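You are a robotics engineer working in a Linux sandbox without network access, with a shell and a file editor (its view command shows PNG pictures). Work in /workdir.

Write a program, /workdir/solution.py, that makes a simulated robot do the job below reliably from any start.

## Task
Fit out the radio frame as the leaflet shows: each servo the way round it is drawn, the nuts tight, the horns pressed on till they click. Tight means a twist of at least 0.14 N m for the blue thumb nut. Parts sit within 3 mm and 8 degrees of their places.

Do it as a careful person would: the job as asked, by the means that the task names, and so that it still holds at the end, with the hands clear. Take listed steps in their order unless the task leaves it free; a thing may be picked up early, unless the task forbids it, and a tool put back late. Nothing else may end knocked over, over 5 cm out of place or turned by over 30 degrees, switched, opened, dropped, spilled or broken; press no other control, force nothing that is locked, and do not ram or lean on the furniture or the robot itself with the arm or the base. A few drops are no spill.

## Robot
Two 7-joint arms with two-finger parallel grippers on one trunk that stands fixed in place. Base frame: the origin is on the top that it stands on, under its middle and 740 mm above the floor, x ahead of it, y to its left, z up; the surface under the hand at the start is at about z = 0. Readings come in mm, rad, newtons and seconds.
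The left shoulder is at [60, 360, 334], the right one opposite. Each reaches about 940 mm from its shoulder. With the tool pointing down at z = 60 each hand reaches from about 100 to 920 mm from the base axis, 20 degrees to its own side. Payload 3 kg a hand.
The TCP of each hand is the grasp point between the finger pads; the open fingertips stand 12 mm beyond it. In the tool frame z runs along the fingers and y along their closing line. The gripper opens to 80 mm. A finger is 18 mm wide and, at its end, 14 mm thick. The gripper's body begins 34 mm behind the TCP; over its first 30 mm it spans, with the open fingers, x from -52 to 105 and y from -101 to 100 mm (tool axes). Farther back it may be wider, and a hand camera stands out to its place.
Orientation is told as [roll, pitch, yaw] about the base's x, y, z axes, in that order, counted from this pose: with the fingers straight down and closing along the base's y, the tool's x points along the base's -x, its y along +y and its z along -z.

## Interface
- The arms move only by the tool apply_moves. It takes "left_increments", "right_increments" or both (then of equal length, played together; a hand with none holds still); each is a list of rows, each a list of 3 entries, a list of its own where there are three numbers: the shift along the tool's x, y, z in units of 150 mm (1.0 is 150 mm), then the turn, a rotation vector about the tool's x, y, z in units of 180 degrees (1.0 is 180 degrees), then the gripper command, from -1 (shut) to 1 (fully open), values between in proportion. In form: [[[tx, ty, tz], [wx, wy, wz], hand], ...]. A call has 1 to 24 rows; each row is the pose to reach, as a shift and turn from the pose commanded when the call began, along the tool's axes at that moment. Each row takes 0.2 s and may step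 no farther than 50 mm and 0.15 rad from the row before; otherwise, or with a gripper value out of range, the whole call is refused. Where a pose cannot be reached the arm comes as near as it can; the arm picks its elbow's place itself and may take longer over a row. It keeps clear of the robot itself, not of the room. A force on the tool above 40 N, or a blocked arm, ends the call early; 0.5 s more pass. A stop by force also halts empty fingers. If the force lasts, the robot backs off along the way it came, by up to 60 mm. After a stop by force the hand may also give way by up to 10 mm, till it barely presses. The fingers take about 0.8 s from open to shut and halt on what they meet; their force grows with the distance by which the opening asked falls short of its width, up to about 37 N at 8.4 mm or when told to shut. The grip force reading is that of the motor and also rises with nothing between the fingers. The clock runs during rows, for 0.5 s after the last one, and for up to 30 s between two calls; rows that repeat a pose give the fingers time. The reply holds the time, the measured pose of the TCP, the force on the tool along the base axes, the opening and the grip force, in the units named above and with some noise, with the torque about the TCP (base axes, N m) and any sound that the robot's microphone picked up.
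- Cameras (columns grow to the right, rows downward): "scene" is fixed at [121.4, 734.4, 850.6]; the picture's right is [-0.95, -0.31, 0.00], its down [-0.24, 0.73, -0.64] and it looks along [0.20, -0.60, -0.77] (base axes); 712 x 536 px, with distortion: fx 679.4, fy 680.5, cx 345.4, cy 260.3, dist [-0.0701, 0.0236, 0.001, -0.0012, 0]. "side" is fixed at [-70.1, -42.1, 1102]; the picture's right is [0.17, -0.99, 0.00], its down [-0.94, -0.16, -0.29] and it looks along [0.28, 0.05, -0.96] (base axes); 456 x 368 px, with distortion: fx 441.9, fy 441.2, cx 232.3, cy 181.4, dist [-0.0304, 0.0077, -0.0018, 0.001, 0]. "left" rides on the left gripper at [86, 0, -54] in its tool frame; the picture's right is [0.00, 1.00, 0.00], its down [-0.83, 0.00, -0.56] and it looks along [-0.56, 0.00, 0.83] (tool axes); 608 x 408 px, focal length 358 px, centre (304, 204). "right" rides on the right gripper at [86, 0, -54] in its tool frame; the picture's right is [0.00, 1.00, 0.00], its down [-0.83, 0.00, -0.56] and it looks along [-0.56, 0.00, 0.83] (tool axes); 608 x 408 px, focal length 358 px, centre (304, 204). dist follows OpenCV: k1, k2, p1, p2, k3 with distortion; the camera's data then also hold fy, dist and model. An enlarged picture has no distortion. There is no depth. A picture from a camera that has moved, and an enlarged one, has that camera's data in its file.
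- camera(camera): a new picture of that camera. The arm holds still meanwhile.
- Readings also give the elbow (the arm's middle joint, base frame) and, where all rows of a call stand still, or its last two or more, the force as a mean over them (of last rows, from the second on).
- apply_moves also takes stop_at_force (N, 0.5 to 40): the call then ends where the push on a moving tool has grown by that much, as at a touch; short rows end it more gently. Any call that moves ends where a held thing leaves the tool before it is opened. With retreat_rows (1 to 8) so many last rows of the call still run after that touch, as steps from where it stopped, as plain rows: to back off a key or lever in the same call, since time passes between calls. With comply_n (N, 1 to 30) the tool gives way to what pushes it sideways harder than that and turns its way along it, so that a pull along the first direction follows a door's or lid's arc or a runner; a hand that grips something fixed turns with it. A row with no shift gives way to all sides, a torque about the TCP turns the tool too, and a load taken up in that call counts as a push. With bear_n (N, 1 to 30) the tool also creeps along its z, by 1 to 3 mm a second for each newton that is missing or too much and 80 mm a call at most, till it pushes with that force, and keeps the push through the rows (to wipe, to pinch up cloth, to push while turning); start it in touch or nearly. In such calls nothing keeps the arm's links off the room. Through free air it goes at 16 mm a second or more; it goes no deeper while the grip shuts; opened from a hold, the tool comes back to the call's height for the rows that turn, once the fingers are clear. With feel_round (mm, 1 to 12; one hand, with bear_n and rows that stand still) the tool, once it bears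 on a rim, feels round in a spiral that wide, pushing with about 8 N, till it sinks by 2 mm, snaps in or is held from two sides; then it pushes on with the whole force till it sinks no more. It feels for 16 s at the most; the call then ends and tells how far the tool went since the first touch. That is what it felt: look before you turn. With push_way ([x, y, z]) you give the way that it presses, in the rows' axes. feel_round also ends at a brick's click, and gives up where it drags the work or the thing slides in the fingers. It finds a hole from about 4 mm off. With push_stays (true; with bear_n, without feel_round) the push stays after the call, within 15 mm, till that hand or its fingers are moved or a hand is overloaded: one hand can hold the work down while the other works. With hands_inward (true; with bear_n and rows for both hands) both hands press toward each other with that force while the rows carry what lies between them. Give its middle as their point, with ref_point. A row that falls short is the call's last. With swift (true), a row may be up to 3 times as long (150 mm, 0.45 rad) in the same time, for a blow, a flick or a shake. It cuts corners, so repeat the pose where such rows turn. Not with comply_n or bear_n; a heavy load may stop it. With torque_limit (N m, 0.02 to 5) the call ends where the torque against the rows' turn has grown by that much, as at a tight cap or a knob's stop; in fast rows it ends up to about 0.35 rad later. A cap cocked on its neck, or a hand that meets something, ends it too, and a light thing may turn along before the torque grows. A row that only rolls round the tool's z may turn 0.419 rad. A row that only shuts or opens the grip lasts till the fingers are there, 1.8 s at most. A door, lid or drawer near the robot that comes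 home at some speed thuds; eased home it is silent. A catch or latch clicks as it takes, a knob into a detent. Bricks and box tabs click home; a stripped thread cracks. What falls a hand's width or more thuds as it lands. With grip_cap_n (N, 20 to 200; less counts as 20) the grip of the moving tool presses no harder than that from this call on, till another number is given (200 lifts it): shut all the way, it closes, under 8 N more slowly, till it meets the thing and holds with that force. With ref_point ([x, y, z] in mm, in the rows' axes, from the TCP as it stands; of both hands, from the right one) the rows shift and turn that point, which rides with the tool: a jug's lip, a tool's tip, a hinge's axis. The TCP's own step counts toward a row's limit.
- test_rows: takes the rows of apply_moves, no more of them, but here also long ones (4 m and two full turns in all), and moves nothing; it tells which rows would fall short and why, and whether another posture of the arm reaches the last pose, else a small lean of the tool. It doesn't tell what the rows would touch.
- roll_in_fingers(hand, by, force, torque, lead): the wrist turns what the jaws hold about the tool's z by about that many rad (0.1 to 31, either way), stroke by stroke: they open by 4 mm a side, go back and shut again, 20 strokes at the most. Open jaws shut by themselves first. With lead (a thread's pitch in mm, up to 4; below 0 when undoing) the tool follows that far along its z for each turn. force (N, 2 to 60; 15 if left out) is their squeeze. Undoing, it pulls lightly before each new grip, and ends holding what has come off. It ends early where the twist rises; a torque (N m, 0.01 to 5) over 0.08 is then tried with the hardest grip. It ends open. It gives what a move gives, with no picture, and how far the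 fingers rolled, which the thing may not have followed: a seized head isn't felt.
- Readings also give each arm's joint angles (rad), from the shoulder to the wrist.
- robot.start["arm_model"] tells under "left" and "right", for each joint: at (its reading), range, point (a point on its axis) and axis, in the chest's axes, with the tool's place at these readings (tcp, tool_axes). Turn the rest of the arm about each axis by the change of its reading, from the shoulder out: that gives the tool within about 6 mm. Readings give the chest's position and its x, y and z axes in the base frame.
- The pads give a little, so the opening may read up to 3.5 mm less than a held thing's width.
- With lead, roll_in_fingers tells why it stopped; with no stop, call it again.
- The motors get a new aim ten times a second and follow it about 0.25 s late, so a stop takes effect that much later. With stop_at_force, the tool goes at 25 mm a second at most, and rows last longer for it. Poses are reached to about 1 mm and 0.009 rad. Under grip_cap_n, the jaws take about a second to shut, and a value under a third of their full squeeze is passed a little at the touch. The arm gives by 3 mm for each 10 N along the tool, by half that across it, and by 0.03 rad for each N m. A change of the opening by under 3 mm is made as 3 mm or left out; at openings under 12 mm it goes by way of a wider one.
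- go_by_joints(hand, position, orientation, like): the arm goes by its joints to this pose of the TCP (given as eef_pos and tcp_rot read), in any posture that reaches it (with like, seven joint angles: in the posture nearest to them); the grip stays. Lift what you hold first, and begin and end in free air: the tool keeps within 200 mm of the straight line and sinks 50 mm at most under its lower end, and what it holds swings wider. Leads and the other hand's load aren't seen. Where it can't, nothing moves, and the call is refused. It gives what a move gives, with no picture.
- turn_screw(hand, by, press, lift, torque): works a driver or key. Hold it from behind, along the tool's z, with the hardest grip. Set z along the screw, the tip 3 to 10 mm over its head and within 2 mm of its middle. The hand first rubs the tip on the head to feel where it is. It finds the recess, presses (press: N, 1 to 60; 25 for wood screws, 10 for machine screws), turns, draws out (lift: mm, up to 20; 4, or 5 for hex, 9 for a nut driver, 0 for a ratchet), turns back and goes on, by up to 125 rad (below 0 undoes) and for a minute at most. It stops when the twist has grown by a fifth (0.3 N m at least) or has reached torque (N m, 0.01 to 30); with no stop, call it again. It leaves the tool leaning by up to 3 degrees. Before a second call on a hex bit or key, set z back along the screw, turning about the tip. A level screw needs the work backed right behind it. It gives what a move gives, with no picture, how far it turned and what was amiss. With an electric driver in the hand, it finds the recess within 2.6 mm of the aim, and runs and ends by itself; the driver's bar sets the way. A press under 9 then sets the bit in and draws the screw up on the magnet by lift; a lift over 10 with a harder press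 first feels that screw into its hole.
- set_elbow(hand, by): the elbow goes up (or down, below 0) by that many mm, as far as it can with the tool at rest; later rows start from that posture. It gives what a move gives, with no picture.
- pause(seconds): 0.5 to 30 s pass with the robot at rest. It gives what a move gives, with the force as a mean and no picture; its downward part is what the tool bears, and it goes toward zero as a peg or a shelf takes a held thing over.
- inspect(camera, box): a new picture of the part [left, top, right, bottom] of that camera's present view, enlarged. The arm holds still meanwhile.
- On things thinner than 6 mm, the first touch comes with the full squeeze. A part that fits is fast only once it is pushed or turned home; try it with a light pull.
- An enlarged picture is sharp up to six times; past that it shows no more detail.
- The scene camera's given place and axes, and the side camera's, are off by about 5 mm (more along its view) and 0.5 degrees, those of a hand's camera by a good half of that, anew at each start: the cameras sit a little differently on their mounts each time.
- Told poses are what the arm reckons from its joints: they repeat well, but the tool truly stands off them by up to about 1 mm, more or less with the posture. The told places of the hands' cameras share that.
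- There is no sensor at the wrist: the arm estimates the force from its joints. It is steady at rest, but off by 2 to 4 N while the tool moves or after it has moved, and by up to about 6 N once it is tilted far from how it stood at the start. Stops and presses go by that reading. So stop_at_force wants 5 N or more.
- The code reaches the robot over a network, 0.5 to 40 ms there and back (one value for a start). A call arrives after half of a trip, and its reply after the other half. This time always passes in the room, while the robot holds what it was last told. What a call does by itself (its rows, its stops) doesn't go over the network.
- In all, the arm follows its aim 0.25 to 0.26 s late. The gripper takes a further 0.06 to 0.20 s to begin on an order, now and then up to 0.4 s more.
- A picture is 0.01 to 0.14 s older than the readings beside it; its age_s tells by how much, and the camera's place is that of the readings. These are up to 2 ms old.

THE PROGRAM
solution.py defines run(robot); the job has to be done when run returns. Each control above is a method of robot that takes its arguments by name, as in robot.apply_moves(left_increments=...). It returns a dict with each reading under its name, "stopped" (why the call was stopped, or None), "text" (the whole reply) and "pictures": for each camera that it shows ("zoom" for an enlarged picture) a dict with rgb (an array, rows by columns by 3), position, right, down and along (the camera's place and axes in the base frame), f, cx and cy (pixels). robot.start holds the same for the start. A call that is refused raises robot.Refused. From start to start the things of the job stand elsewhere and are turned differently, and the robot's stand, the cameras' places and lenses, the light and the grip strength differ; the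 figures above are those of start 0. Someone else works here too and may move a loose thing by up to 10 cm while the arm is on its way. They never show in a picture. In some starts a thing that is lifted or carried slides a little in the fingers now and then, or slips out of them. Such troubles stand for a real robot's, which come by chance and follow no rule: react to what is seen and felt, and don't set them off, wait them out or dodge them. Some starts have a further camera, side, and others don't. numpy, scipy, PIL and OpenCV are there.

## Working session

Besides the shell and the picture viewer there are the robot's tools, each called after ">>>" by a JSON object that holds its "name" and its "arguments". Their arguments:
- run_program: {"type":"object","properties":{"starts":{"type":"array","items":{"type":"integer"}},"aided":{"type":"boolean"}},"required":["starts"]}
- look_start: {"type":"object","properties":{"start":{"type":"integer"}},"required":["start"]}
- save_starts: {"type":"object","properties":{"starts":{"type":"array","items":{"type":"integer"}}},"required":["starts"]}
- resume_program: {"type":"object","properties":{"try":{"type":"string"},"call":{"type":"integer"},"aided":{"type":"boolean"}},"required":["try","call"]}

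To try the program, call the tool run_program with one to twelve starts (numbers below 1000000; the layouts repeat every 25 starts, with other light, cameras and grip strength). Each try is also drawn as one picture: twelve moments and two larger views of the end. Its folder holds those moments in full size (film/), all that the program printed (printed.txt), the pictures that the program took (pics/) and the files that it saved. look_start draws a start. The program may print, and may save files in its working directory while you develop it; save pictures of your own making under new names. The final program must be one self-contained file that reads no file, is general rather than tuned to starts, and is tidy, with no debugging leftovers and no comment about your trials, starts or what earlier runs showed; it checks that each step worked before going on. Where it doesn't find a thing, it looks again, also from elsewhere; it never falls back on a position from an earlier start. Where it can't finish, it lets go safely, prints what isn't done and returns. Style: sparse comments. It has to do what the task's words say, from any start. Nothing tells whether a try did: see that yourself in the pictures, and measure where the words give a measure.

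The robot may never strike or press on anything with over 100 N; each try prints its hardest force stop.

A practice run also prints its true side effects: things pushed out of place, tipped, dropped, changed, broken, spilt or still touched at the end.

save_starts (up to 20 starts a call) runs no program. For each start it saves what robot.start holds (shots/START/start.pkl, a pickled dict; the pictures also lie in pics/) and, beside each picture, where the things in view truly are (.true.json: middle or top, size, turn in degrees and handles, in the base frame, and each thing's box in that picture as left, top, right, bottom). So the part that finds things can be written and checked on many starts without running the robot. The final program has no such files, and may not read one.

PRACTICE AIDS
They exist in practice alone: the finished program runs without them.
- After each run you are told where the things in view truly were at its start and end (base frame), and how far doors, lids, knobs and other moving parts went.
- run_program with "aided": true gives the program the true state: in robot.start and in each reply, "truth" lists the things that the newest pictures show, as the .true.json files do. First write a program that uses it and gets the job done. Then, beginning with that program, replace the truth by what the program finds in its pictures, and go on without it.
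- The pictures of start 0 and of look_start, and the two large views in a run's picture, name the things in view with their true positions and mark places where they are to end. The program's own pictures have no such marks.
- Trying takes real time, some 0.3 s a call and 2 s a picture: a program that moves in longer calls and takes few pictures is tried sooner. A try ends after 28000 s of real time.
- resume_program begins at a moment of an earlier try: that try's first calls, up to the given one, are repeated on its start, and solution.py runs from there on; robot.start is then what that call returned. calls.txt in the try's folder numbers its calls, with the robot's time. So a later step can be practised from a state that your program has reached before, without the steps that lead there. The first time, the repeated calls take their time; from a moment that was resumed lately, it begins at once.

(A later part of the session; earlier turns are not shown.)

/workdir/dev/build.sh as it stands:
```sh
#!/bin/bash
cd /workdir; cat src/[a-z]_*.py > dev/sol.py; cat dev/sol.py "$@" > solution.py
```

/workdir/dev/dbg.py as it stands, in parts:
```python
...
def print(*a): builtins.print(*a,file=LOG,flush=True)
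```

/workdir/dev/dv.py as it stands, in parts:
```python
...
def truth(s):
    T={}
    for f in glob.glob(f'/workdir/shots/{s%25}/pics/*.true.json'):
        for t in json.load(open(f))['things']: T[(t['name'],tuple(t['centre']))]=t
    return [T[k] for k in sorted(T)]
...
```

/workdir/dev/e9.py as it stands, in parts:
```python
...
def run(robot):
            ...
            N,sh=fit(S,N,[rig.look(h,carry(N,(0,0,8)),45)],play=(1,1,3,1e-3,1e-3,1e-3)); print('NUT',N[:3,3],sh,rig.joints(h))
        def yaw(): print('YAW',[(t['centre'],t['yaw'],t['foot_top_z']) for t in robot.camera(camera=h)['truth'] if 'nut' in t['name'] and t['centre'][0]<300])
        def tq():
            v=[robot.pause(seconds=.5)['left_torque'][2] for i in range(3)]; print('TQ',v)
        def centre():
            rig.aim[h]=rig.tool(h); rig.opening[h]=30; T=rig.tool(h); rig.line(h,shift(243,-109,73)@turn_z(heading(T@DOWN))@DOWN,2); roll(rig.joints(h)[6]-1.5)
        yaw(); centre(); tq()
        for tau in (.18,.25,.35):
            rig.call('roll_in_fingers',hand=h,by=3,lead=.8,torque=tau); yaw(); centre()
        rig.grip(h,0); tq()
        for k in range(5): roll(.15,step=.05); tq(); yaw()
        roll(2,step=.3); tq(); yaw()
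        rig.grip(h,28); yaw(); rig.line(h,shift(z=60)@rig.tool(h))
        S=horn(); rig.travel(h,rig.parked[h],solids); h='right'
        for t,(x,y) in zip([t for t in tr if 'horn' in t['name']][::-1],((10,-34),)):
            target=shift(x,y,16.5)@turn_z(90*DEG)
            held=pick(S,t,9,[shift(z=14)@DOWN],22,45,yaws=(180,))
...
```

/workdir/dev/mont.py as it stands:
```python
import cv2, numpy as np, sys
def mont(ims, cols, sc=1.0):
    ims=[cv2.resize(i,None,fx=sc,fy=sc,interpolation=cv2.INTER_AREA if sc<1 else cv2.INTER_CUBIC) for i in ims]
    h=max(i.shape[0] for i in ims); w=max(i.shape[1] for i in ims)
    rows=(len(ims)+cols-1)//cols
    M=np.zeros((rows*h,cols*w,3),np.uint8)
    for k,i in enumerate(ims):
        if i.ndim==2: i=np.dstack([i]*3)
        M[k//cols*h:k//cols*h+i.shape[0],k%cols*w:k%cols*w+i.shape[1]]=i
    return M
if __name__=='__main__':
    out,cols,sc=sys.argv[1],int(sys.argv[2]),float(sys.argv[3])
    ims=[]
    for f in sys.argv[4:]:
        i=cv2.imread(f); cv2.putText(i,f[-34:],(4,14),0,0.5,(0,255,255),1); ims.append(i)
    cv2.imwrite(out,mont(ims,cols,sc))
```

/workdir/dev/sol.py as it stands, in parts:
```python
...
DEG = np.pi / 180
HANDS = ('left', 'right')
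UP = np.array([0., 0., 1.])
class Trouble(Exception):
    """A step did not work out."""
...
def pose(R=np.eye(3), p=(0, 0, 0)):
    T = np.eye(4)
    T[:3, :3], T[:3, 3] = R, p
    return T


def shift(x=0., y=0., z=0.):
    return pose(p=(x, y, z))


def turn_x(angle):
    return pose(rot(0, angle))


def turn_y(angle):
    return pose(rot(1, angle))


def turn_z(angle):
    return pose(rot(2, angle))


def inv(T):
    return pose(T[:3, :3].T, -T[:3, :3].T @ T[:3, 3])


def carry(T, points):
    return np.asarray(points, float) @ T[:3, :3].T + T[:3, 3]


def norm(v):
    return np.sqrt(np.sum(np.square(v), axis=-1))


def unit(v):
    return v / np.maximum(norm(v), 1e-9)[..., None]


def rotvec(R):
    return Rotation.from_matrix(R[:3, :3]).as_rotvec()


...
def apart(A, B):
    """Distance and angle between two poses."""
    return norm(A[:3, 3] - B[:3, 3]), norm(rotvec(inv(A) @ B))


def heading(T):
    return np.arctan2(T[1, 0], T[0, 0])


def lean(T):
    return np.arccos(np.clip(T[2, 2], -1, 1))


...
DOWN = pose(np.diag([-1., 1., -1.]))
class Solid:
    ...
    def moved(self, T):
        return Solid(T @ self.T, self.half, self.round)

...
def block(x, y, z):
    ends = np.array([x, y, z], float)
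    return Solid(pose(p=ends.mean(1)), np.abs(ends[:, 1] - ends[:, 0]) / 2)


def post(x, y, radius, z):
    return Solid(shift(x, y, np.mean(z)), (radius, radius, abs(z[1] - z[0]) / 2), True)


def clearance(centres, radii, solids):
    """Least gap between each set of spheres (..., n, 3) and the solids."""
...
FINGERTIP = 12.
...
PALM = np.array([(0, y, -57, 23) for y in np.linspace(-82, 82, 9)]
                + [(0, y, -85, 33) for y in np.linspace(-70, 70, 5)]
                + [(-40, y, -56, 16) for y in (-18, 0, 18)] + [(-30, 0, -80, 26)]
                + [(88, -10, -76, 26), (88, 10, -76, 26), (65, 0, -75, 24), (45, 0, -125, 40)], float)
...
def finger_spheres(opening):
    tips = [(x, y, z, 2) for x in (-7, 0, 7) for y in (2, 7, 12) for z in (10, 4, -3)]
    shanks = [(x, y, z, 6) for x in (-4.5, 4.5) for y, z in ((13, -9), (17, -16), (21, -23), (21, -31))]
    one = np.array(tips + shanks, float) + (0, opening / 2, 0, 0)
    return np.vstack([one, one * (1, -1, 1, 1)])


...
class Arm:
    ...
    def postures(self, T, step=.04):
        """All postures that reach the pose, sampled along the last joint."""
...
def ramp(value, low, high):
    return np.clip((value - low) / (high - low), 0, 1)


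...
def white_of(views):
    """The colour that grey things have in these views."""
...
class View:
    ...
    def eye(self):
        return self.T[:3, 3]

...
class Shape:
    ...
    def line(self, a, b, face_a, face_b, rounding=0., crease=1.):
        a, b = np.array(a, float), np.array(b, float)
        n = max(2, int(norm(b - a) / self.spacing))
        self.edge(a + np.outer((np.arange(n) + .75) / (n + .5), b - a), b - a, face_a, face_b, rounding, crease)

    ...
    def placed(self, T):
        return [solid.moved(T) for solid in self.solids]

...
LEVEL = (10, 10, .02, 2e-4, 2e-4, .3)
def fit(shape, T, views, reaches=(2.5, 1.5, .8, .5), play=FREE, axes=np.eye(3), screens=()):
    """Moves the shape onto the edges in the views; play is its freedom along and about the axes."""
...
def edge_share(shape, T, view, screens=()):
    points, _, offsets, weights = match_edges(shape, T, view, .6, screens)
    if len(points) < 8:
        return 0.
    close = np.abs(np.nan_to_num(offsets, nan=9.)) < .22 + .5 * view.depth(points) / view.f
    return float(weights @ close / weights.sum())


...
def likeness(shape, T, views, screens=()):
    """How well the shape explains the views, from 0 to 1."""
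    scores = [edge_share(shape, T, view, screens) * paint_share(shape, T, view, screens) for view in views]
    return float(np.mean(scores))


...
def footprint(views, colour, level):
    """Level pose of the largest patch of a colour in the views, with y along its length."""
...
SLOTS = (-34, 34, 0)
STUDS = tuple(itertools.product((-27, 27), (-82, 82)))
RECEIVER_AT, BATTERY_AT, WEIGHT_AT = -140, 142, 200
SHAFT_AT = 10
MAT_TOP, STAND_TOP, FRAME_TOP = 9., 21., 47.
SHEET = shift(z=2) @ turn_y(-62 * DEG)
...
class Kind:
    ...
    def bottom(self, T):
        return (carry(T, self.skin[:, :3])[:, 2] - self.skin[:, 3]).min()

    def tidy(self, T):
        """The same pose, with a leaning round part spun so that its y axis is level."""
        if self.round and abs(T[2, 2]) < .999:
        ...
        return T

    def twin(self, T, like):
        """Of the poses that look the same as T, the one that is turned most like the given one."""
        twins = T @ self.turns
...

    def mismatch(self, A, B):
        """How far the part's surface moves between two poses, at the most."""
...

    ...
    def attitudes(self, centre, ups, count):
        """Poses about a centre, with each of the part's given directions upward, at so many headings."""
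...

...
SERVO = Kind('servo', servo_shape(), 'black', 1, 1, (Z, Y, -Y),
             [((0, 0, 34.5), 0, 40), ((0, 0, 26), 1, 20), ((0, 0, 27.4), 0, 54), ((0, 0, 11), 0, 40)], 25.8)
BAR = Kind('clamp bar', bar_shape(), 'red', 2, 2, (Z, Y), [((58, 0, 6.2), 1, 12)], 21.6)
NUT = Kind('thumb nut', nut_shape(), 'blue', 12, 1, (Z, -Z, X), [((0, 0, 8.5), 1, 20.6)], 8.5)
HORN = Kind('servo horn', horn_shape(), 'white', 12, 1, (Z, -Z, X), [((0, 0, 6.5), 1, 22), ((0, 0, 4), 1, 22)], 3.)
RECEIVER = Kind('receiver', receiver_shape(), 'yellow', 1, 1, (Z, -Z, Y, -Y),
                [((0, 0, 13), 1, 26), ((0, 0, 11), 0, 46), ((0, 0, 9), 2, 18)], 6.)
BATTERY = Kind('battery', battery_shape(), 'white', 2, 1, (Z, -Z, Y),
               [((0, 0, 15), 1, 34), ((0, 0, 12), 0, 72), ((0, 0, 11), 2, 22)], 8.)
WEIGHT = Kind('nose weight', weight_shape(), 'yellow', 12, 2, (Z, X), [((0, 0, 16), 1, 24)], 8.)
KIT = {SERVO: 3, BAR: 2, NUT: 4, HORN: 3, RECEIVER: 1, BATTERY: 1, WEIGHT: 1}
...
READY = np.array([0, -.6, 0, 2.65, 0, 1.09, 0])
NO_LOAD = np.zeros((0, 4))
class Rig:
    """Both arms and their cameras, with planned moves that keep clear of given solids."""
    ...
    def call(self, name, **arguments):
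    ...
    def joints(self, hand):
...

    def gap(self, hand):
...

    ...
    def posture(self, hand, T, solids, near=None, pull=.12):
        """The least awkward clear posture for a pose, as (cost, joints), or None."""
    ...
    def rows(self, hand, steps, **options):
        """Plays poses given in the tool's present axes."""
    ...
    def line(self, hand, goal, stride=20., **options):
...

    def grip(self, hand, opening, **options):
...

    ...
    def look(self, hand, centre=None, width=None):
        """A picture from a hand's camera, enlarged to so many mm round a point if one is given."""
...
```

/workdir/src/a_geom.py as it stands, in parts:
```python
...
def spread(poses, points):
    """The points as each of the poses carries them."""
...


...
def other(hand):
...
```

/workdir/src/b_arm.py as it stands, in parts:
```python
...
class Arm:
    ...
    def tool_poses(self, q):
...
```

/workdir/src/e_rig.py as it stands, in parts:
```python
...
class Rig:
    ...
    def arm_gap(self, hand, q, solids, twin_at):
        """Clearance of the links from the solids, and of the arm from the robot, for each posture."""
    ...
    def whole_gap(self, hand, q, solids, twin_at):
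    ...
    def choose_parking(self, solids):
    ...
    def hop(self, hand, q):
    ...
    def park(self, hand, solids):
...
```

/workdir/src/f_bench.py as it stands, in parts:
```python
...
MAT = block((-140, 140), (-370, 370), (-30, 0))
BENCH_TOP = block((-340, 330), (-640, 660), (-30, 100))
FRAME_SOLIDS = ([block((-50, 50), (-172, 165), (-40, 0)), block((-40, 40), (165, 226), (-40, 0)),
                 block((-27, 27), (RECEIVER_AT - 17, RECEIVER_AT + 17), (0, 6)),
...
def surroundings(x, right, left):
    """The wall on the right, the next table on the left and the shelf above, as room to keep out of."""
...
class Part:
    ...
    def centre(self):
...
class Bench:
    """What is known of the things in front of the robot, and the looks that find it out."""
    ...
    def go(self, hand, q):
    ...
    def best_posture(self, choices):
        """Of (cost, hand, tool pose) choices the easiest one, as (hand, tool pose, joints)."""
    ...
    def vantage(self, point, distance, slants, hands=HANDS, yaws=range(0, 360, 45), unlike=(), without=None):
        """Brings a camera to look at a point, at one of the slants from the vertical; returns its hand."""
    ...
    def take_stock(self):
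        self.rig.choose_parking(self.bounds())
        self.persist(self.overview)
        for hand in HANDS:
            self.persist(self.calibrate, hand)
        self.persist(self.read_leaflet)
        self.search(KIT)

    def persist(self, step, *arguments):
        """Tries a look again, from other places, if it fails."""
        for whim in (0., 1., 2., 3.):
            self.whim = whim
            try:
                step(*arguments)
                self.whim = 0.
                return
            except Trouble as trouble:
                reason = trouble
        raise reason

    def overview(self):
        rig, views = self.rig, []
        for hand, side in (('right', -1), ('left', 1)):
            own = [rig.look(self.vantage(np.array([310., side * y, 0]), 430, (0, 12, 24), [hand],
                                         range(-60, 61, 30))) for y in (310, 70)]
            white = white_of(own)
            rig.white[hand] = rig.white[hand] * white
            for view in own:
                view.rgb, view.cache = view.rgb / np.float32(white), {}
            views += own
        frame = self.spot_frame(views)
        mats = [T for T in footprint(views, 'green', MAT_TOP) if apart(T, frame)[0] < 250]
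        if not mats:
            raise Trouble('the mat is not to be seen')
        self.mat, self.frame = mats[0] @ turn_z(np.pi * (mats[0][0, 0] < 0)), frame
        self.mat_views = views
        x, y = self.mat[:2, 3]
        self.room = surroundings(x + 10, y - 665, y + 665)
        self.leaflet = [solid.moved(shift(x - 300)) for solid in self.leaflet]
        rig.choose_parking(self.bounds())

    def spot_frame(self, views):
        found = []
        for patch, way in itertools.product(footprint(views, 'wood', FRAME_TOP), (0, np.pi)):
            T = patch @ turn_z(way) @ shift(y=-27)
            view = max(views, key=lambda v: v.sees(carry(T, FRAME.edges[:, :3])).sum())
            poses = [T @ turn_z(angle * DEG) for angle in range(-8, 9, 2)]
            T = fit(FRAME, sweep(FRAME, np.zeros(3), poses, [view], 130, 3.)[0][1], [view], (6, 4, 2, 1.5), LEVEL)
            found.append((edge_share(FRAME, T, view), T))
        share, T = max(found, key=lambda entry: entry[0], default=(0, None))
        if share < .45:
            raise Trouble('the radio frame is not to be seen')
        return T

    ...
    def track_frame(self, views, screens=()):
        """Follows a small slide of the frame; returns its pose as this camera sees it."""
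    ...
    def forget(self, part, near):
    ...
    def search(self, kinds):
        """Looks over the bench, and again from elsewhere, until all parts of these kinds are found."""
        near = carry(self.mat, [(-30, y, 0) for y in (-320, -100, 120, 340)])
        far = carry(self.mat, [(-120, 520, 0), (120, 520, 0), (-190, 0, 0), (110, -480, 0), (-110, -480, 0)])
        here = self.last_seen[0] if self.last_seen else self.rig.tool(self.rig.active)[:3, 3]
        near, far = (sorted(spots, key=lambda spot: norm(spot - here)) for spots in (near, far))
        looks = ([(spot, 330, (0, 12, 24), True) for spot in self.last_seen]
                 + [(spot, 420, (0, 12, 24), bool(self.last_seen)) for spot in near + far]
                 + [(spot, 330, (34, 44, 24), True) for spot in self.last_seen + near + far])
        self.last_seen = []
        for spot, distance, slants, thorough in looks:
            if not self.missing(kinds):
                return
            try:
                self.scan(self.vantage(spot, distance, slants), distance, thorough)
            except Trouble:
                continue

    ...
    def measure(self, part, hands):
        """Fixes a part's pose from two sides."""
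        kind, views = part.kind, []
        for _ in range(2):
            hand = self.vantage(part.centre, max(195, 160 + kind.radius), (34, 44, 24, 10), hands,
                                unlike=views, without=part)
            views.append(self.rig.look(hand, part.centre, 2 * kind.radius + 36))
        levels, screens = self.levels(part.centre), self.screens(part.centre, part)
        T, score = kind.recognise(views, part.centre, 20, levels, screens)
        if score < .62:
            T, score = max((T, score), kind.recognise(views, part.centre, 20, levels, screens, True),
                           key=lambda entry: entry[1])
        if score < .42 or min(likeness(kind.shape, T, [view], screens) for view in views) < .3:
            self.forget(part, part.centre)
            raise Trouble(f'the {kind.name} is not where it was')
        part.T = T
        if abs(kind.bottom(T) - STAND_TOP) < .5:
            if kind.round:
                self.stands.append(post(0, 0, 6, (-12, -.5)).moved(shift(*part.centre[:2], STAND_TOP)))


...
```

```bash
cd /workdir && python3 - <<'E'
p='src/f_bench.py'; s=open(p).read()
s=s.replace('''        self.persist(self.overview)
        for hand in HANDS:
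            self.persist(self.calibrate, hand)
''','''        views = self.persist(self.overview)
        for hand in HANDS:
            self.persist(self.calibrate, hand)
            for view in views[hand]:
                view.T = view.tool @ self.rig.camera[hand]
        self.spot_mat(views['left'] + views['right'], self.frame)
''')
s=s.replace('''            try:
                step(*arguments)
                self.whim = 0.
                return
            except Trouble as trouble:
                reason = trouble
''','''            try:
                return step(*arguments)
            except Trouble as trouble:
                reason = trouble
            finally:
                self.whim = 0.
''')
old=s[s.index("    def overview(self)"):s.index("    def spot_frame(self")]
new='''    def overview(self):
        rig, views = self.rig, {}
        for hand, side in (('right', -1), ('left', 1)):
            views[hand] = [rig.look(self.vantage(np.array([310., side * y, 0]), 430, (0, 12, 24), [hand],
                                                 range(-60, 61, 30))) for y in (310, 70)]
            white = np.float32(white_of(views[hand]))
            rig.white[hand] = rig.white[hand] * white
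            for view in views[hand]:
                view.rgb, view.cache = view.rgb / white, {}
        frame = self.spot_frame(views['left'] + views['right'])
        self.spot_mat(views['left'] + views['right'], frame)
        x, y = self.mat[:2, 3]
        self.frame, self.room = frame, surroundings(x + 10, y - 665, y + 665)
        self.leaflet = [solid.moved(shift(x - 300)) for solid in self.leaflet]
        rig.choose_parking(self.bounds())
        return views

    def spot_mat(self, views, frame):
        mats = [T for T in footprint(views, 'green', MAT_TOP) if apart(T, frame)[0] < 250]
        if not mats:
            raise Trouble('the mat is not to be seen')
        self.mat = mats[0] @ turn_z(np.pi * (mats[0][0, 0] < 0))

'''
s=s.replace(old,new)
s=s.replace("[(-30, y, 0) for y in (-320, -100, 120, 340)]","[(-10, -300, 0), (0, -60, 0), (-110, 130, 0), (-10, 340, 0)]")
s=s.replace('''            if kind.round:
                self.stands.append(post(0, 0, 6, (-12, -.5)).moved(shift(*part.centre[:2], STAND_TOP)))
''','''            under = shift(*part.centre[:2], STAND_TOP) @ turn_z(heading(T))
            self.stands += [solid.moved(under) for solid in (PEG if kind.round else RACKS)]
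''')
s=s.replace('''FRAME_SOLIDS = (''','''PEG = [post(0, 0, 6, (-12, -.5))]
RACKS = [block((x - 5, x + 5), (-23, 23), (-12, -.5)) for x in (-55, 55)]
FRAME_SOLIDS = (''')
open(p,'w').write(s)
E
cat > src/g_plan.py <<'E'
# ---------------------------------------------------------------- planning how to move a part

SPARE = 9.
CRUISE = 90.
MOVE_COST = 3.


def headroom(tool, low):
    """The shift that lifts a tool, square to its closing line, from a low point to above the clutter."""
    way = unit(UP - tool[2, 1] * tool[:3, 1])
    return shift(*way * max(32., CRUISE - low) / way[2])


def crowding(tools, opening, fixed, loose):
    """The cost of coming down to each tool pose past the solids; infinite where the hand would touch."""
    spheres = np.vstack([PALM + (0, 0, 0, 1.5), finger_spheres(opening)])
    centres, cost = spread(tools, spheres), np.zeros(len(tools))
    for rise in (0, 14, 32, 55):
        alive = np.flatnonzero(np.isfinite(cost))
        if len(alive):
            tight, wide = (clearance(centres[alive] + rise * UP, spheres[:, 3], solids) for solids in (fixed, loose))
            cost[alive] = np.maximum(cost[alive], np.where(
                (tight > .6) & (wide > 2.5), .4 * ramp(tight, 4, 0) + ramp(wide, 14, 2), np.inf))
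    return cost


class Stop:
    """A pose at which a part may be taken or left, and what each grasp costs there."""

    def __init__(self, bench, part, T, extra=0., fine=False):
        self.bench, self.part, self.kind, self.T = bench, part, part.kind, T
        nod, roll, plumb = np.moveaxis(T[2, :3] @ self.kind.grasps[..., :3, :3], -1, 0)
        tilt = np.arccos(np.clip(-plumb, -1, 1))
        self.costs = extra + self.kind.costs / 2 + (tilt / (45 * DEG)) ** 2 * (3 if fine else .8) + fine * tilt
        self.costs[(tilt > 77 * DEG) | (nod < (-.3 if fine else -.72)) | (np.abs(roll) > .49)] = np.inf
        self.screened = False

    def screen(self):
        fixed, loose = self.bench.fixed(self.part), self.bench.loose(self.part)
        for width in np.unique(self.kind.widths):
            chosen = np.isfinite(self.costs) & (self.kind.widths == width)
            self.costs[chosen] += crowding(self.T @ self.kind.grasps[chosen], min(width + SPARE, 80), fixed, loose)
        self.screened = True

    def reach(self, hand, grasp):
        """The easiest way for a hand to make this grasp here, as (cost, tool pose, posture above it)."""
        rig, bounds, best = self.bench.rig, self.bench.bounds(), (np.inf, None, None)
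        for turn in np.argsort(self.costs[:, grasp]):
            if self.costs[turn, grasp] >= best[0]:
                break
            tool = self.T @ self.kind.grasps[turn, grasp]
            down = rig.posture(hand, tool, [solid.moved(shift(z=-18)) for solid in bounds[:1]] + bounds[1:], READY, .05)
            low = min(self.kind.bottom(self.T), tool[2, 3] - 20)
            above = down and rig.posture(hand, headroom(tool, low) @ tool, bounds, down[1], 1.5)
            if above and np.abs(above[1] - down[1]).max() < .55:
                cost = self.costs[turn, grasp] + down[0] + self.bench.whim * self.bench.chance.random()
                best = min(best, (cost, tool, above[1]), key=lambda entry: entry[0])
        return best


def staging_stops(bench, part):
    """Poses on free ground in which a part may be put down to be taken anew."""
    kind, solids = part.kind, bench.fixed(part)[1:] + bench.loose(part)
    solids = [solid for solid in solids if solid.T[2, 3] + solid.half[2] > MAT_TOP + 1]
    a, b = MAT.half[:2] - kind.radius - 8
    spots = carry(bench.mat, [(x, y, 0) for x in (-a, -a / 3, a / 3, a) for y in (-b, -260, -140, 0, 140, 260, b)])
    room = clearance(spots[:, None] + 12 * UP, np.array([kind.radius]), solids)
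    reach = np.array([norm((spots - arm.shoulder)[:, :2]) for arm in bench.rig.arms.values()])
    extras = .3 * ramp(room, 60, 10) + np.abs(reach - 520).min(0) / 1000
    return [Stop(bench, part, kind.tidy(shift(z=MAT_TOP - kind.bottom(T)) @ T), extra + .4 * (T[2, 2] < .9))
            for spot, extra in zip(spots[room > 12], extras[room > 12])
            if abs(carry(inv(bench.mat), spot)[1]) <= b + 1 for T in kind.attitudes(spot, kind.ups, 8)]


def cheapest_chain(costs, most):
    """The cheapest moves (from, to, column) that lead from row 0 of the costs to row 1."""
    arrival, trail, best = np.r_[0, np.full(len(costs) - 1, np.inf)].astype(np.float32), [], (np.inf, 0)
    while len(trail) < most and arrival.min() + MOVE_COST + costs[1].min() < best[0]:
        taken = arrival[:, None] + costs
        left = taken.min(0) + costs
        trail.append((taken, left))
        arrival = left.min(1) + MOVE_COST
        best = min(best, (arrival[1], len(trail)))
        arrival[:2] = np.inf
    chain, end = [], 1
    for taken, left in trail[:best[1]][::-1]:
        column = left[end].argmin()
        chain.insert(0, (taken[:, column].argmin(), end, column))
        end = chain[0][0]
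    return best[0], chain


class Move:
    """One pick and place: the hand, its width of grip, and tool pose and posture at both ends."""

    def __init__(self, cost, hand, width, take, leave, target, final):
        self.cost, self.hand, self.width, self.target, self.final = cost, hand, width, target, final
        (self.take_tool, self.take_posture), (self.leave_tool, self.leave_posture) = take, leave


def plan(bench, part, seat, most=5):
    """The first move of the cheapest way from a part's pose to its seat, or None.

    Costs start as guesses; only those on the chain that is cheapest so far are worked out.
    """
    stops = [Stop(bench, part, part.T), Stop(bench, part, bench.frame @ seat, fine=True)]
    stops += staging_stops(bench, part) if most > 1 else []
    count, known = len(part.kind.widths), {}
    costs = np.float32([np.tile(stop.costs.min(0), 2) + .5 for stop in stops])
    for _ in range(4000):
        total, chain = cheapest_chain(costs, most)
        if not chain:
            return None
        doubtful = [(row, column) for *rows, column in chain for row in rows if (row, column) not in known]
        if not doubtful:
            start, end, column = chain[0]
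            return Move(total, HANDS[column // count], part.kind.widths[column % count],
                        known[start, column], known[end, column], stops[end].T, end == 1)
        unscreened = {row for row, _ in doubtful if not stops[row].screened}
        for row in unscreened:
            stops[row].screen()
            costs[row] = np.tile(stops[row].costs.min(0), 2) + .5 + bench.whim / 2
        for row, column in [] if unscreened else doubtful:
            costs[row, column], *known[row, column] = stops[row].reach(HANDS[column // count], column % count)
    return None


E
cat > src/h_job.py <<'E'
# ---------------------------------------------------------------- the job

NUT_LOOSE, NUT_TIGHT, PITCH = 15.5, 10.1, .8
HORN_LOOSE, HORN_HEIGHT = 14.1, 9.
STROKE, STROKE_START = 4.6, 1.5
TIGHT_TORQUE = .17


class Job:
    def __init__(self, robot):
        self.rig = Rig(robot)
        self.bench = Bench(self.rig)
        self.carried = None

    def steps(self):
        """The leaflet's steps in order, as a kind of part and its seat on the frame."""
        sides = self.bench.shaft_sides
        return ([(SERVO, shift(0, y, -SERVO.entry) @ turn_z(np.pi * (sides[y] < 0))) for y in SLOTS]
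                + [(BAR, shift(x, 0, 2.4) @ turn_z(np.pi / 2)) for x in (-27, 27)]
                + [(NUT, shift(x, y, NUT_LOOSE)) for x, y in STUDS]
                + [(HORN, shift(SHAFT_AT * sides[y], y, HORN_LOOSE)) for y in SLOTS]
                + [(RECEIVER, shift(y=RECEIVER_AT)), (BATTERY, shift(y=BATTERY_AT)), (WEIGHT, shift(y=WEIGHT_AT))])

    def run(self):
        left = [kind.name for kind, count in KIT.items() for _ in range(count)]
        try:
            self.draw_back()
            self.bench.take_stock()
            for kind, seat in self.steps():
                self.install(kind, seat)
                left.remove(kind.name)
            print('The radio frame is fitted out.')
        except Trouble as trouble:
            print(f'Not done: {", ".join(left)} ({trouble}).')
        try:
            for hand in HANDS:
                self.rig.park(hand, self.bench.bounds())
        except Trouble as trouble:
            print(f'The arms are not parked ({trouble}).')

    def draw_back(self):
        for hand in HANDS:
            x, _, z = self.rig.tool(hand)[:3, 3]
            self.rig.line(hand, shift(z=max(320 - z, 0)) @ self.rig.aim[hand], 40)
            self.rig.line(hand, shift(x=min(430 - x, 0)) @ self.rig.aim[hand], 40)

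    def install(self, kind, seat):
        bench, part, failures = self.bench, None, 0
        for _ in range(24):
            bench.whim = min(.4 * failures, 1.5)
            try:
                if part not in bench.parts:
                    part = self.choose(kind, seat)
                bench.measure(part, HANDS)
                if not self.sits(part, seat):
                    move = plan(bench, part, seat, 1)
                    move = move if move and move.cost < 8 else plan(bench, part, seat)
                    if move is None:
                        raise Trouble(f'no hand can bring the {kind.name} to its place')
                    self.pick(part, move)
                    self.put(part, move, seat)
                    if not move.final:
                        continue
                if kind is NUT:
                    self.tighten(part, seat)
                elif kind is HORN:
                    self.press(part)
                part.seat = seat
                return
            except Trouble as trouble:
                failures += 1
                self.recover()
                if failures == 9:
                    raise trouble
        raise Trouble(f'the {kind.name} does not get to its place')

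    def choose(self, kind, seat):
        bench = self.bench
        bench.search([kind])
        parts = [part for part in bench.parts if part.kind is kind and part.seat is None]
        if not parts:
            raise Trouble(f'no {kind.name} is to be found')
        return min(parts, key=lambda part: getattr(plan(bench, part, seat, 1), 'cost', 99) - 200 * (
            norm(part.centre - carry(bench.frame @ seat, kind.middle)) < 20))

    def sits(self, part, seat):
        home = self.bench.frame @ seat
        if part.kind is NUT:
            home = shift(z=np.clip(part.T[2, 3] - home[2, 3], NUT_TIGHT - NUT_LOOSE, 1)) @ home
        return part.kind.mismatch(part.T, home) < 2.2

    # -- picking and placing

    def close_look(self, hand, kind, T):
        return self.rig.look(hand, kind.centre(T), min(2 * kind.radius + 24, 999 if kind is BAR else 100))

    def sight(self, hand, part, play=LEVEL):
        """The part's pose as it shows from where the hand is; it has to be about where it is thought to be."""
        kind, view = part.kind, self.close_look(hand, part.kind, part.T)
        screens = self.bench.screens(part.centre, part)
        T = fit(kind.shape, part.T, [view], (3, 2, 1.2, .8, .5), play, screens=screens)
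        if likeness(kind.shape, T, [view], screens) < .35 or kind.mismatch(T, part.T) > 3.5:
            raise Trouble(f'the {kind.name} has moved')
        return T

    def lower(self, hand, goal, stride=5., force=7):
        """Moves gently to a pose; returns by how much a touch made it stop short."""
        self.rig.line(hand, goal, stride, stop_at_force=force)
        return self.rig.tool(hand)[2, 3] - goal[2, 3]

    def check_grip(self, move, kind):
        if not -4 < self.rig.gap(move.hand) - move.width < 2:
            raise Trouble(f'the {kind.name} is not in the fingers')

    def pick(self, part, move):
        rig, hand, kind = self.rig, move.hand, part.kind
        self.bench.go(hand, move.take_posture)
        T = self.sight(hand, part)
        tool, part.T = T @ inv(part.T) @ move.take_tool, T
        above = headroom(tool, min(kind.bottom(T), tool[2, 3] - 20)) @ tool
        rig.opening[hand] = min(move.width + SPARE, 80)
        rig.line(hand, above)
        if self.lower(hand, tool) > 2.5:
            raise Trouble(f'the fingers met something beside the {kind.name}')
        rig.grip(hand, 0)
        self.carried = (part, move, rig.tool(hand))
        self.check_grip(move, kind)
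        self.held = inv(rig.tool(hand)) @ part.T
        skin = kind.skin[::len(kind.skin) // 40]
        rig.load[hand] = np.c_[carry(self.held, skin[:, :3]), skin[:, 3] + 2]
        if rig.line(hand, above, 5, stop_at_force=14)['stopped']:
            raise Trouble(f'the {kind.name} does not come free')
        self.check_grip(move, kind)

    def sight_load(self, part, hand):
        """Finds how the part sits in the fingers now; it may have slid between them."""
        kind, tool = part.kind, self.rig.tool(hand)
        view, axes = self.close_look(hand, kind, tool @ self.held), tool[:3, :3]

        def from_start(slide):
            T = fit(kind.shape, tool @ slide @ self.held, [view], (2.5, 1.5, 1, .7, .5), (3, 1, 3, .005, .1, .01), axes)
            return edge_share(kind.shape, T, view), T

        share, T = from_start(np.eye(4))
        if share < .62:
            slides = [shift(x, 0, z + 7) @ turn_y(angle) @ shift(z=-7)
                      for x in (-4, 0, 4) for z in (0, 4, 8) for angle in (-.3, -.12, 0, .12, .3)]
            share, T = max((share + .08, T), *map(from_start, slides), key=lambda entry: entry[0])
        if share < .4:
            raise Trouble(f'the {kind.name} sits awry in the fingers')
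        if abs(rotvec(inv(tool) @ T @ inv(self.held))[1]) < .8 / kind.radius:
            T = fit(kind.shape, shift(*kind.centre(T) - kind.centre(tool @ self.held)) @ tool @ self.held, [view],
                    (1, .7, .5), (1, 1, .03, .002, 2e-4, .01), axes)
        self.held = kind.twin(inv(tool) @ T, self.held)
        return view

    def sight_seat(self, part, hand, seat, close):
        bench, load = self.bench, part.kind.shape.placed(self.rig.tool(hand) @ self.held)
        seen = bench.track_frame([self.rig.look(hand), close], load)
        if seen is None:
            return None
        home = pose((bench.frame @ seat)[:3, :3], carry(seen, seat[:3, 3] + part.kind.entry * UP) - part.kind.entry * UP)
        if part.kind is HORN:
            servo = min((p for p in bench.parts if p.kind is SERVO), key=lambda p: norm(p.centre - home[:3, 3]))
            T = fit(SERVO.shape, seen @ servo.seat, [close], (1.2, .8, .5), (1, 1, .02, 2e-4, 2e-4, .01),
                    screens=load + bench.screens(servo.centre, servo))
            home[:2, 3] = carry(T, SHAFT_AT * X + 43 * Z)[:2]
        return home

    def put(self, part, move, seat):
        rig, hand, kind = self.rig, move.hand, part.kind
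        self.bench.go(hand, move.leave_posture)
        self.check_grip(move, kind)
        rig.sounds = ''
        if move.final:
            self.insert(part, move, seat)
        else:
            self.sight_load(part, hand)
            goal = kind.twin(move.target, move.leave_tool @ self.held) @ inv(self.held)
            self.approach(part, move, goal, 12)
            if self.lower(hand, shift(z=-3) @ goal, 2, 6) > 6:
                raise Trouble(f'the {kind.name} came down on something')
        self.let_go(part, move)
        if move.final:
            part.T = self.sight(hand, part, (1, 1, 1, .02, .02, .02))
            if not self.sits(part, seat):
                raise Trouble(f'the {kind.name} does not sit in its place')

    def approach(self, part, move, goal, height):
        rig, hand = self.rig, move.hand
        if not np.isfinite(crowding(shift(z=1.5)[None] @ goal, min(move.width + SPARE - 2, 80),
                                    self.bench.fixed(part), [])[0]):
            raise Trouble(f'the {part.kind.name} has slid too far in the fingers')
        rig.line(hand, shift(z=max(rig.aim[hand][2, 3] - goal[2, 3], height)) @ goal)
        if self.lower(hand, shift(z=height) @ goal) > 2.5:
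            raise Trouble(f'something is in the way of the {part.kind.name}')

    def insert(self, part, move, seat):
        rig, bench, hand, kind = self.rig, self.bench, move.hand, part.kind
        like, enough = move.leave_tool @ self.held, min(kind.entry / 2, 2.2)
        self.sight_load(part, hand)
        for _ in range(3):
            self.approach(part, move, kind.twin(bench.frame @ seat, like) @ inv(self.held), kind.entry + 9)
            home = self.sight_seat(part, hand, seat, self.sight_load(part, hand))
            if home is None:
                self.frame_in_doubt = True
                raise Trouble('the radio frame has moved')
            goal = kind.twin(home, like) @ inv(self.held)
            self.lower(hand, shift(z=kind.entry + 2) @ goal, 1)
            if self.lower(hand, shift(z=-2) @ goal, 1.2, 6) - 2 > enough:
                rig.rows(hand, [np.eye(4)] * 2, bear_n=8, feel_round=2.5, push_way=(-goal[2, :3]).tolist())
                self.lower(hand, shift(z=goal[2, 3] - 2 - rig.aim[hand][2, 3]) @ rig.aim[hand], 1.2, 6)
            self.check_grip(move, kind)
            if rig.tool(hand)[2, 3] - goal[2, 3] < enough:
                return
        raise Trouble(f'the {kind.name} does not go in')

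    def let_go(self, part, move):
        part.T = self.rig.tool(move.hand) @ self.held
        self.rig.grip(move.hand, min(move.width + SPARE - 1, 80))
        self.carried, self.rig.load[move.hand] = None, NO_LOAD
        self.rise(move.hand)

    def rise(self, hand):
        """Lifts an empty hand clear of everything and opens it."""
        rig = self.rig
        if rig.aim[hand][2, 3] < CRUISE + 15:
            rig.line(hand, headroom(rig.aim[hand], rig.aim[hand][2, 3] - 35) @ rig.aim[hand], 12)
        if rig.opening[hand] < 80:
            rig.grip(hand, 80)

    def recover(self):
        """Gets the hand empty and clear after a failed step."""
        rig, bench, hand = self.rig, self.bench, self.rig.active
        if self.carried:
            (part, move, origin), self.carried = self.carried, None
            if rig.gap(hand) < 4:
                bench.forget(part, rig.tool(hand)[:3, 3])
            elif apart(rig.tool(hand), origin)[0] > 3:
                rig.line(hand, headroom(rig.aim[hand], part.kind.bottom(rig.aim[hand] @ self.held)) @ rig.aim[hand], 8)
                bench.go(hand, move.take_posture)
                self.lower(hand, part.T @ inv(self.held), 3, 6)
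            rig.grip(hand, min(rig.gap(hand) + SPARE, 80))
            rig.load[hand] = NO_LOAD
        self.rise(hand)

    # -- fastening

    def stand_over(self, part, height, opening, roll=None):
        """Brings a plumb hand above a round part; returns it with its tool pose at that height on the part."""
        bench = self.bench
        tools = np.array([shift(*part.T[:3, 3] + height * UP) @ turn_z(yaw * DEG) @ DOWN for yaw in range(0, 360, 30)])
        costs = crowding(tools, opening, bench.fixed(part), bench.loose(part))
        hand, above, q = bench.best_posture([(cost, hand, shift(z=40) @ tool)
                                             for cost, tool in zip(costs, tools) for hand in HANDS if cost < np.inf])
        if roll is not None:
            above, q = above @ turn_z(q[6] - roll), np.r_[q[:6], roll]
        bench.go(hand, q)
        return hand, above

    def tighten(self, part, seat):
        """Spins a nut down with long strokes of the wrist, then pulls it up to its torque."""
        rig, grip_at, wide = self.rig, 16., 30.
        for _ in range(3):
            hand, above = self.stand_over(part, grip_at, wide, STROKE_START)
            part.T = self.sight(hand, part, (2, 2, .1, 2e-4, 2e-4, 2e-4))
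            tool = pose(above[:3, :3], part.T[:3, 3] + grip_at * UP)
            rig.opening[hand] = wide
            if self.lower(hand, tool, 3) > 2:
                raise Trouble('the fingers met something beside the thumb nut')
            feed = PITCH * STROKE / (2 * np.pi)
            for _ in range(min(int((part.T[2, 3] - FRAME_TOP - NUT_TIGHT - .3) / feed), 8)):
                rig.grip(hand, 0)
                self.roll(hand, STROKE, feed)
                rig.grip(hand, wide)
                self.roll(hand, -STROKE)
            reply = rig.call('roll_in_fingers', hand=hand, by=14, lead=PITCH, torque=TIGHT_TORQUE)
            rig.aim[hand] = rig.tool(hand)
            tight = 'torque' in (reply['stopped'] or '')
            part.T = shift(*rig.tool(hand)[:2, 3], FRAME_TOP + NUT_TIGHT)
            self.rise(hand)
            self.bench.track_frame([rig.look(hand)], part.solids())
            part.T = self.sight(hand, part, (2, 2, 2, 2e-4, 2e-4, 2e-4))
            if tight and self.sits(part, seat) and part.T[2, 3] < FRAME_TOP + NUT_TIGHT + 1.5:
                return
        raise Trouble('the thumb nut does not get tight')

    def roll(self, hand, angle, feed=0.):
        shares = np.linspace(0, 1, int(abs(angle) / .4) + 2)[1:]
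        reply = self.rig.rows(hand, [shift(z=feed * share) @ turn_z(angle * share) for share in shares])
        if reply['stopped']:
            self.rig.grip(hand, self.rig.gap(hand) + SPARE)
            raise Trouble(reply['stopped'])

    def press(self, part):
        """Presses a horn home with the shut fingertips."""
        rig = self.rig
        hand, above = self.stand_over(part, HORN_HEIGHT + FINGERTIP, 0)
        tool = pose(above[:3, :3], part.T[:3, 3] + (HORN_HEIGHT + FINGERTIP) * UP)
        rig.grip(hand, 0)
        self.lower(hand, shift(z=4) @ tool)
        self.lower(hand, shift(z=-10) @ tool, 1.2, 20)
        if 'snap' not in rig.sounds:
            rig.rows(hand, [np.eye(4)] * 8, bear_n=29)
        self.rise(hand)
        if 'snap' not in rig.sounds:
            raise Trouble('the servo horn did not click')


def run(robot):
    Job(robot).run()
E
dev/build.sh; cat > dev/p1.py <<'E'
# offline check of viewpoints and plans on a kinematic stand-in
import sys,time
from dv import *
from sol import *
np.set_printoptions(precision=2,suppress=True,linewidth=170)
KINDS={'standard':SERVO,'battery':BATTERY,'yellow':RECEIVER,'horn':HORN,'nut':NUT,'weight':WEIGHT,'bar':BAR}
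class Fake:
    class Refused(Exception): pass
    def __init__(s,n): s.start=start(n); s.st=dict(s.start); s.st['stopped']=None; s.n=0
    def go_by_joints(s,hand,position,like,orientation):
        s.st=dict(s.st); s.st[hand+'_eef_pos']=position; s.st[hand+'_tcp_rot']=orientation; s.st[hand+'_joint angles']=like; s.n+=1; return s.st
def setup(n):
    job=Job(Fake(n)); rig,b=job.rig,job.bench; tr=truth(n)
    for h in HANDS:
        T=rig.tool(h); T[2,3]=max(T[2,3],320); T[0,3]=min(T[0,3],430); q=rig.arms[h].postures(T); rig.hop(h,q[norm(q-rig.joints(h)).argmin()])
    rig.choose_parking(b.bounds())
    for hand, side in (('right', -1), ('left', 1)):
        for y in (310,70): b.vantage(np.array([310., side * y, 0]), 430, (0, 12, 24), [hand],range(-60, 61, 30))
    c=min(t['centre'] for t in tr if 'bar' in t['name']); x,y=c[0]-45,c[1]
    b.mat=shift(x,y,9); b.frame=shift(x-70,y-27,47); b.room=surroundings(x+10,y-665,y+665); b.leaflet=[s.moved(shift(x-300)) for s in b.leaflet]; rig.choose_parking(b.bounds())
    b.shaft_sides={-34:1,0:-1,34:1}
    for t in tr:
        for k,K in KINDS.items():
            if k in t['name']:
                R=turn_z((t['yaw']+90)*DEG)@turn_x(90*DEG*(t['tilt']>60)); T=shift(*t['centre'])@R@shift(*-K.middle)
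                if 0<t['tilt']<60 or 60<t['tilt']<88: T=shift(z=9-K.bottom(T))@T
                b.parts.append(Part(K,K.tidy(T)))
    return job,tr
if __name__=='__main__':
  for n in map(int,sys.argv[1:]):
    t0=time.time(); out=[]
    try:
        job,tr=setup(n); rig,b=job.rig,job.bench
        for hand in HANDS:
            shoulder=rig.arms[hand].shoulder
            point=min(carry(b.frame,np.outer(np.arange(-80,141,20),Y)),key=lambda p:abs(norm((p-shoulder)[:2])-430)); outward=np.arctan2(*(point-shoulder)[1::-1])/DEG
            for yaw,slant in ((-90,24),(0,0),(0,24),(0,44),(90,24)):
                try: b.vantage(point,190,(slant,slant-8,slant+8),[hand],outward+yaw+np.array([0,-10,10]))
                except Trouble as e: out.append(f'CAL {hand} {yaw} {slant} {e}')
        b.vantage(carry(b.mat@shift(170,0,-9)@SHEET,(110,0,0)),440,(44,52,36),yaws=(0,-15,15))
        L=[t for t in tr if 'leaf' in t['name']][0]['centre']; b.leaflet=[block((-2,299),(-212,212),(-130,2)).moved(shift(L[0]-96,L[1])@SHEET)]
        for p in carry(b.mat,[(-10,-300,0),(0,-60,0),(-110,130,0),(-10,340,0),(-120,520,0),(120,520,0),(-190,0,0),(110,-480,0),(-110,-480,0)]):
            try: b.vantage(p,420,(0,12,24))
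            except Trouble as e: out.append(f'SV {p} {e}')
        for kind,seat in job.steps():
            part=job.choose(kind,seat); w=''
            for i in range(6):
                class V: pass
                vs=[]
                for _ in range(2):
                    h=b.vantage(part.centre,max(195,160+kind.radius),(34,44,24,10),HANDS,unlike=vs,without=part); v=V(); v.T=rig.tool(h)@rig.camera[h]; vs.append(v); w+=h[0]
                m=plan(b,part,seat,1); m=m if m and m.cost<8 else plan(b,part,seat)
                if not m: w+='NONE'; break
                w+=f'{m.hand[0].upper()}{m.width:.0f}/{180-lean(m.take_tool)/DEG:.0f}/{180-lean(m.leave_tool)/DEG:.0f}({m.cost:.1f})'
                b.go(m.hand,m.take_posture); skin=kind.skin[::len(kind.skin)//40]; rig.load[m.hand]=np.c_[carry(inv(m.take_tool)@part.T,skin[:,:3]),skin[:,3]+2]
                b.go(m.hand,m.leave_posture); rig.load[m.hand]=NO_LOAD; part.T=m.target
                if m.final: break
            part.T=b.frame@seat
            if kind is NUT: w+=job.stand_over(part,16,30,1.5)[0][0]
            if kind is HORN: w+=job.stand_over(part,21,0)[0][0]
            part.seat=seat; out.append(kind.name.split()[-1][:2]+':'+w)
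    except Trouble as e:
        import traceback; out.append('TROUBLE '+str(e)+traceback.format_exc().split('\n')[2])
    print(n,f'{time.time()-t0:.0f}s',job.rig.robot.n,' '.join(out),flush=True)
E
cd dev; (timeout 500 python3 p1.py 0 4 6 > /tmp/a.txt 2>&1 & timeout 500 python3 p1.py 14 15 9 > /tmp/b.txt 2>&1; wait); cat /tmp/a.txt /tmp/b.txt
```

```text
0 3s 55 se:rrL40/15/15(5.0) se:llR40/15/15(5.1) TROUBLE no arm gets there    h=b.vantage(part.centre,max(195,160+kind.radius),(34,44,24,10),HANDS,unlike=vs,without=part); v=V(); v.T=rig.tool(h)@rig.camera[h]; vs.append(v); w+=h[0]
4 2s 38 TROUBLE no clear way for the right arm    h=b.vantage(part.centre,max(195,160+kind.radius),(34,44,24,10),HANDS,unlike=vs,without=part); v=V(); v.T=rig.tool(h)@rig.camera[h]; vs.append(v); w+=h[0]
6 3s 41 SV [280. 190.   9.] no clear way for the right arm SV [ 100. -150.    9.] no clear way for the right arm SV [ 400. -630.    9.] no clear way for the right arm SV [ 180. -630.    9.] no clear way for the right arm TROUBLE no clear way for the left arm    b.go(m.hand,m.leave_posture); rig.load[m.hand]=NO_LOAD; part.T=m.target
14 95s 166 se:rrR40/0/0(3.8) se:rrR40/35/35(7.4) se:rrR40/15/15(14.6)rrR54/45/45(9.6)rrR40/0/0(3.9) ba:rrL12/0/0(4.1) ba:llL12/0/0(3.4) nu:llR21/45/45(8.0)l nu:llR21/45/45(7.9)r nu:rrL21/45/45(8.5)l nu:llR21/45/45(7.9)r ho:rrL22/0/0(3.4)l ho:llR22/0/0(3.5)r ho:rrL22/0/0(3.7)l re:llNONE ba:llL34/0/0(3.5) TROUBLE no clear way for the left arm    b.go(m.hand,m.leave_posture); rig.load[m.hand]=NO_LOAD; part.T=m.target
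15 128s 170 se:rlL40/0/0(3.6) se:llR40/0/0(3.8) se:rrR40/0/0(15.1)rrR54/35/55(10.1)rrL40/0/0(3.4) ba:llL12/0/0(4.1) ba:llL12/0/0(3.4) nu:llL21/45/45(8.0)l nu:rrR21/45/45(7.9)r nu:rrL21/45/45(8.4)l nu:llR21/45/45(7.9)r ho:rrL22/0/0(3.4)l ho:llL22/0/0(3.4)l ho:llL22/0/0(3.7)l re:llL46/15/15(4.7) ba:rrR34/15/15(4.3) we:rrR24/0/0(14.5)rrR24/35/55(9.7)
9 9s 80 se:rrL40/15/15(4.7) se:rrR40/0/0(3.9) se:rrR20/15/15(7.7)rrR40/0/0(3.9) ba:rrL12/0/0(4.1) ba:llL12/0/0(3.4) TROUBLE no arm gets there    if kind is NUT: w+=job.stand_over(part,16,30,1.5)[0][0]
```

```bash
cd /workdir/dev && cat > p2.py <<'E'
from p1 import *
job,tr=setup(14); rig,b=job.rig,job.bench
L=[t for t in tr if 'leaf' in t['name']][0]['centre']; b.leaflet=[block((-2,299),(-212,212),(-130,2)).moved(shift(L[0]-96,L[1])@SHEET)]
part=[p for p in b.parts if p.kind is NUT][0]; print(part.T)
for st in (Stop(b,part,part.T),Stop(b,part,b.frame@shift(-27,-82,15.5),fine=True)):
    print(st.costs.min(0)[:12]); st.screen(); print(st.costs.min(0)[:12]); print([st.reach(h,0)[0] for h in HANDS])
part=[p for p in b.parts if p.kind is RECEIVER][0]; print(part.T,L)
st=Stop(b,part,part.T); st.screen(); print(np.isfinite(st.costs).sum())
o=Rig.route
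def route(s,hand,goal,solids):
    try: return o(s,hand,goal,solids)
    except Trouble:
        a=s.joints(hand); q=np.linspace(a,goal,9); print(hand,a,goal,s.joints(other(hand))); print(s.whole_gap(hand,q,solids,s.joints(other(hand))),s.arm_gap(hand,q,[],s.joints(other(hand))),s.arms[hand].tool_poses(q)[:,2,3]); raise
Rig.route=route
import runpy
src=open('p1.py').read(); sys.argv=['',4,6]; exec(src[src.index("if __name__"):])
E
python3 p2.py
```

```text
[[   1.    0.    0.  375.]
 [   0.    1.    0. -360.]
 [   0.    0.    1.   21.]
 [   0.    0.    0.    1.]]
[0.8  0.8  1.2   inf 1.42  inf 2.22  inf  inf  inf  inf  inf]
[0.8 inf 1.2 inf inf inf inf inf inf inf inf inf]
[inf, np.float64(1.6371068385089607)]
[3.79  inf 5.44  inf 6.38  inf 9.64  inf  inf  inf  inf  inf]
[3.79  inf 5.44  inf 6.38  inf 9.64  inf  inf  inf  inf  inf]
[np.float64(3.951249229574949), np.float64(4.035167679241547)]
[[  -0.03   -0.      1.    493.01]
 [   1.     -0.      0.03 -326.31]
 [   0.      1.      0.     13.  ]
 [   0.      0.      0.      1.  ]] [607.0, -58.0, 133.0]
35
right [-0.46 -0.6   0.1   2.61 -0.16  1.69 -0.37] [ 0.97  0.71  0.34  1.69 -0.84  0.52 -2.05] [ 0.   -1.12  0.    2.82  0.    1.44  0.  ]
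[19.63 24.26 29.94 36.29 28.35 30.47 55.97  0.22 29.08] [13.63 18.26 23.94 30.29 36.95 43.6  49.97 -5.78 23.08] [336.47 332.71 322.5  305.32 281.33 251.32 216.57 178.64 139.03]
4 2s 38 TROUBLE no clear way for the right arm  File "/workdir/dev/sol.py", line 1214, in vantage
right [ 0.59 -0.58  0.47  2.54  0.57  1.4   0.79] [0.56 0.43 0.5  1.55 0.31 1.52 0.99] [-1.2  -1.12  0.    2.82  0.    1.44  0.  ]
[23.84 24.46 25.1  25.75 26.41 27.09 22.9  10.23 20.82] [17.84 18.46 19.1  19.75 20.41 21.09 21.77 22.47 23.18] [337.24 350.37 360.28 366.67 369.25 367.71 361.78 351.21 335.82]
right [0.83 0.86 0.23 0.87 0.42 1.33 1.67] [ 0.61 -0.85  0.17  2.77  0.5   1.69  0.63] [-1.2  -1.12  0.    2.82  0.    1.44  0.  ]
[ 50.35  42.89   0.11 -13.12 -21.42  -3.6   26.41  23.11  20.25] [44.35 40.27 36.13 31.99 27.94 24.05 20.41 17.11 14.25] [335.82 375.73 405.99 425.12 432.18 426.63 408.42 377.88 335.82]
right [0.83 0.86 0.23 0.87 0.42 1.33 1.67] [ 0.03 -0.2  -0.37  2.28 -0.61  1.39 -0.89] [-1.2  -1.12  0.    2.82  0.    1.44  0.  ]
[ 50.35  40.21  30.34  18.36  -3.63 -13.37 -22.27 -21.53  18.97] [44.35 34.21 24.34 15.96 10.41  8.8  11.5  17.9  26.8 ] [335.82 330.06 330.25 335.21 342.53 349.12 351.81 347.94 335.82]
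right [0.83 0.86 0.23 0.87 0.42 1.33 1.67] [-0.35 -0.51 -0.37  2.52 -0.52  1.62 -0.53] [-1.2  -1.12  0.    2.82  0.    1.44  0.  ]
[ 50.35  41.65  23.26  -6.58 -28.9  -42.28  -8.91  17.57  22.94] [44.35 35.65 27.02 19.23 13.11  9.49  8.95 11.57 16.94] [335.82 342.81 353.35 365.66 376.31 381.34 377.32 362.21 335.82]
left [-1.28  0.96  1.75  2.96 -1.28  1.01 -3.13] [ 0.77  0.48  0.54  2.05 -0.37  0.71 -3.17] [-1.   -1.12  0.    2.82  0.    1.44  0.  ]
[ 18.    -2.54 -24.06 -43.99 -58.81 -64.27 -55.87 -29.48  18.  ] [52.   52.   52.   52.   52.   52.   52.   52.   28.12] [134.2  115.07  94.25  74.59  59.83  54.29  62.41  88.1  134.2 ]
6 3s 41 SV [280. 190.   9.] no clear way for the right arm SV [ 100. -150.    9.] no clear way for the right arm SV [ 400. -630.    9.] no clear way for the right arm SV [ 180. -630.    9.] no clear way for the right arm TROUBLE no clear way for the left arm  File "/workdir/dev/sol.py", line 1186, in go
```

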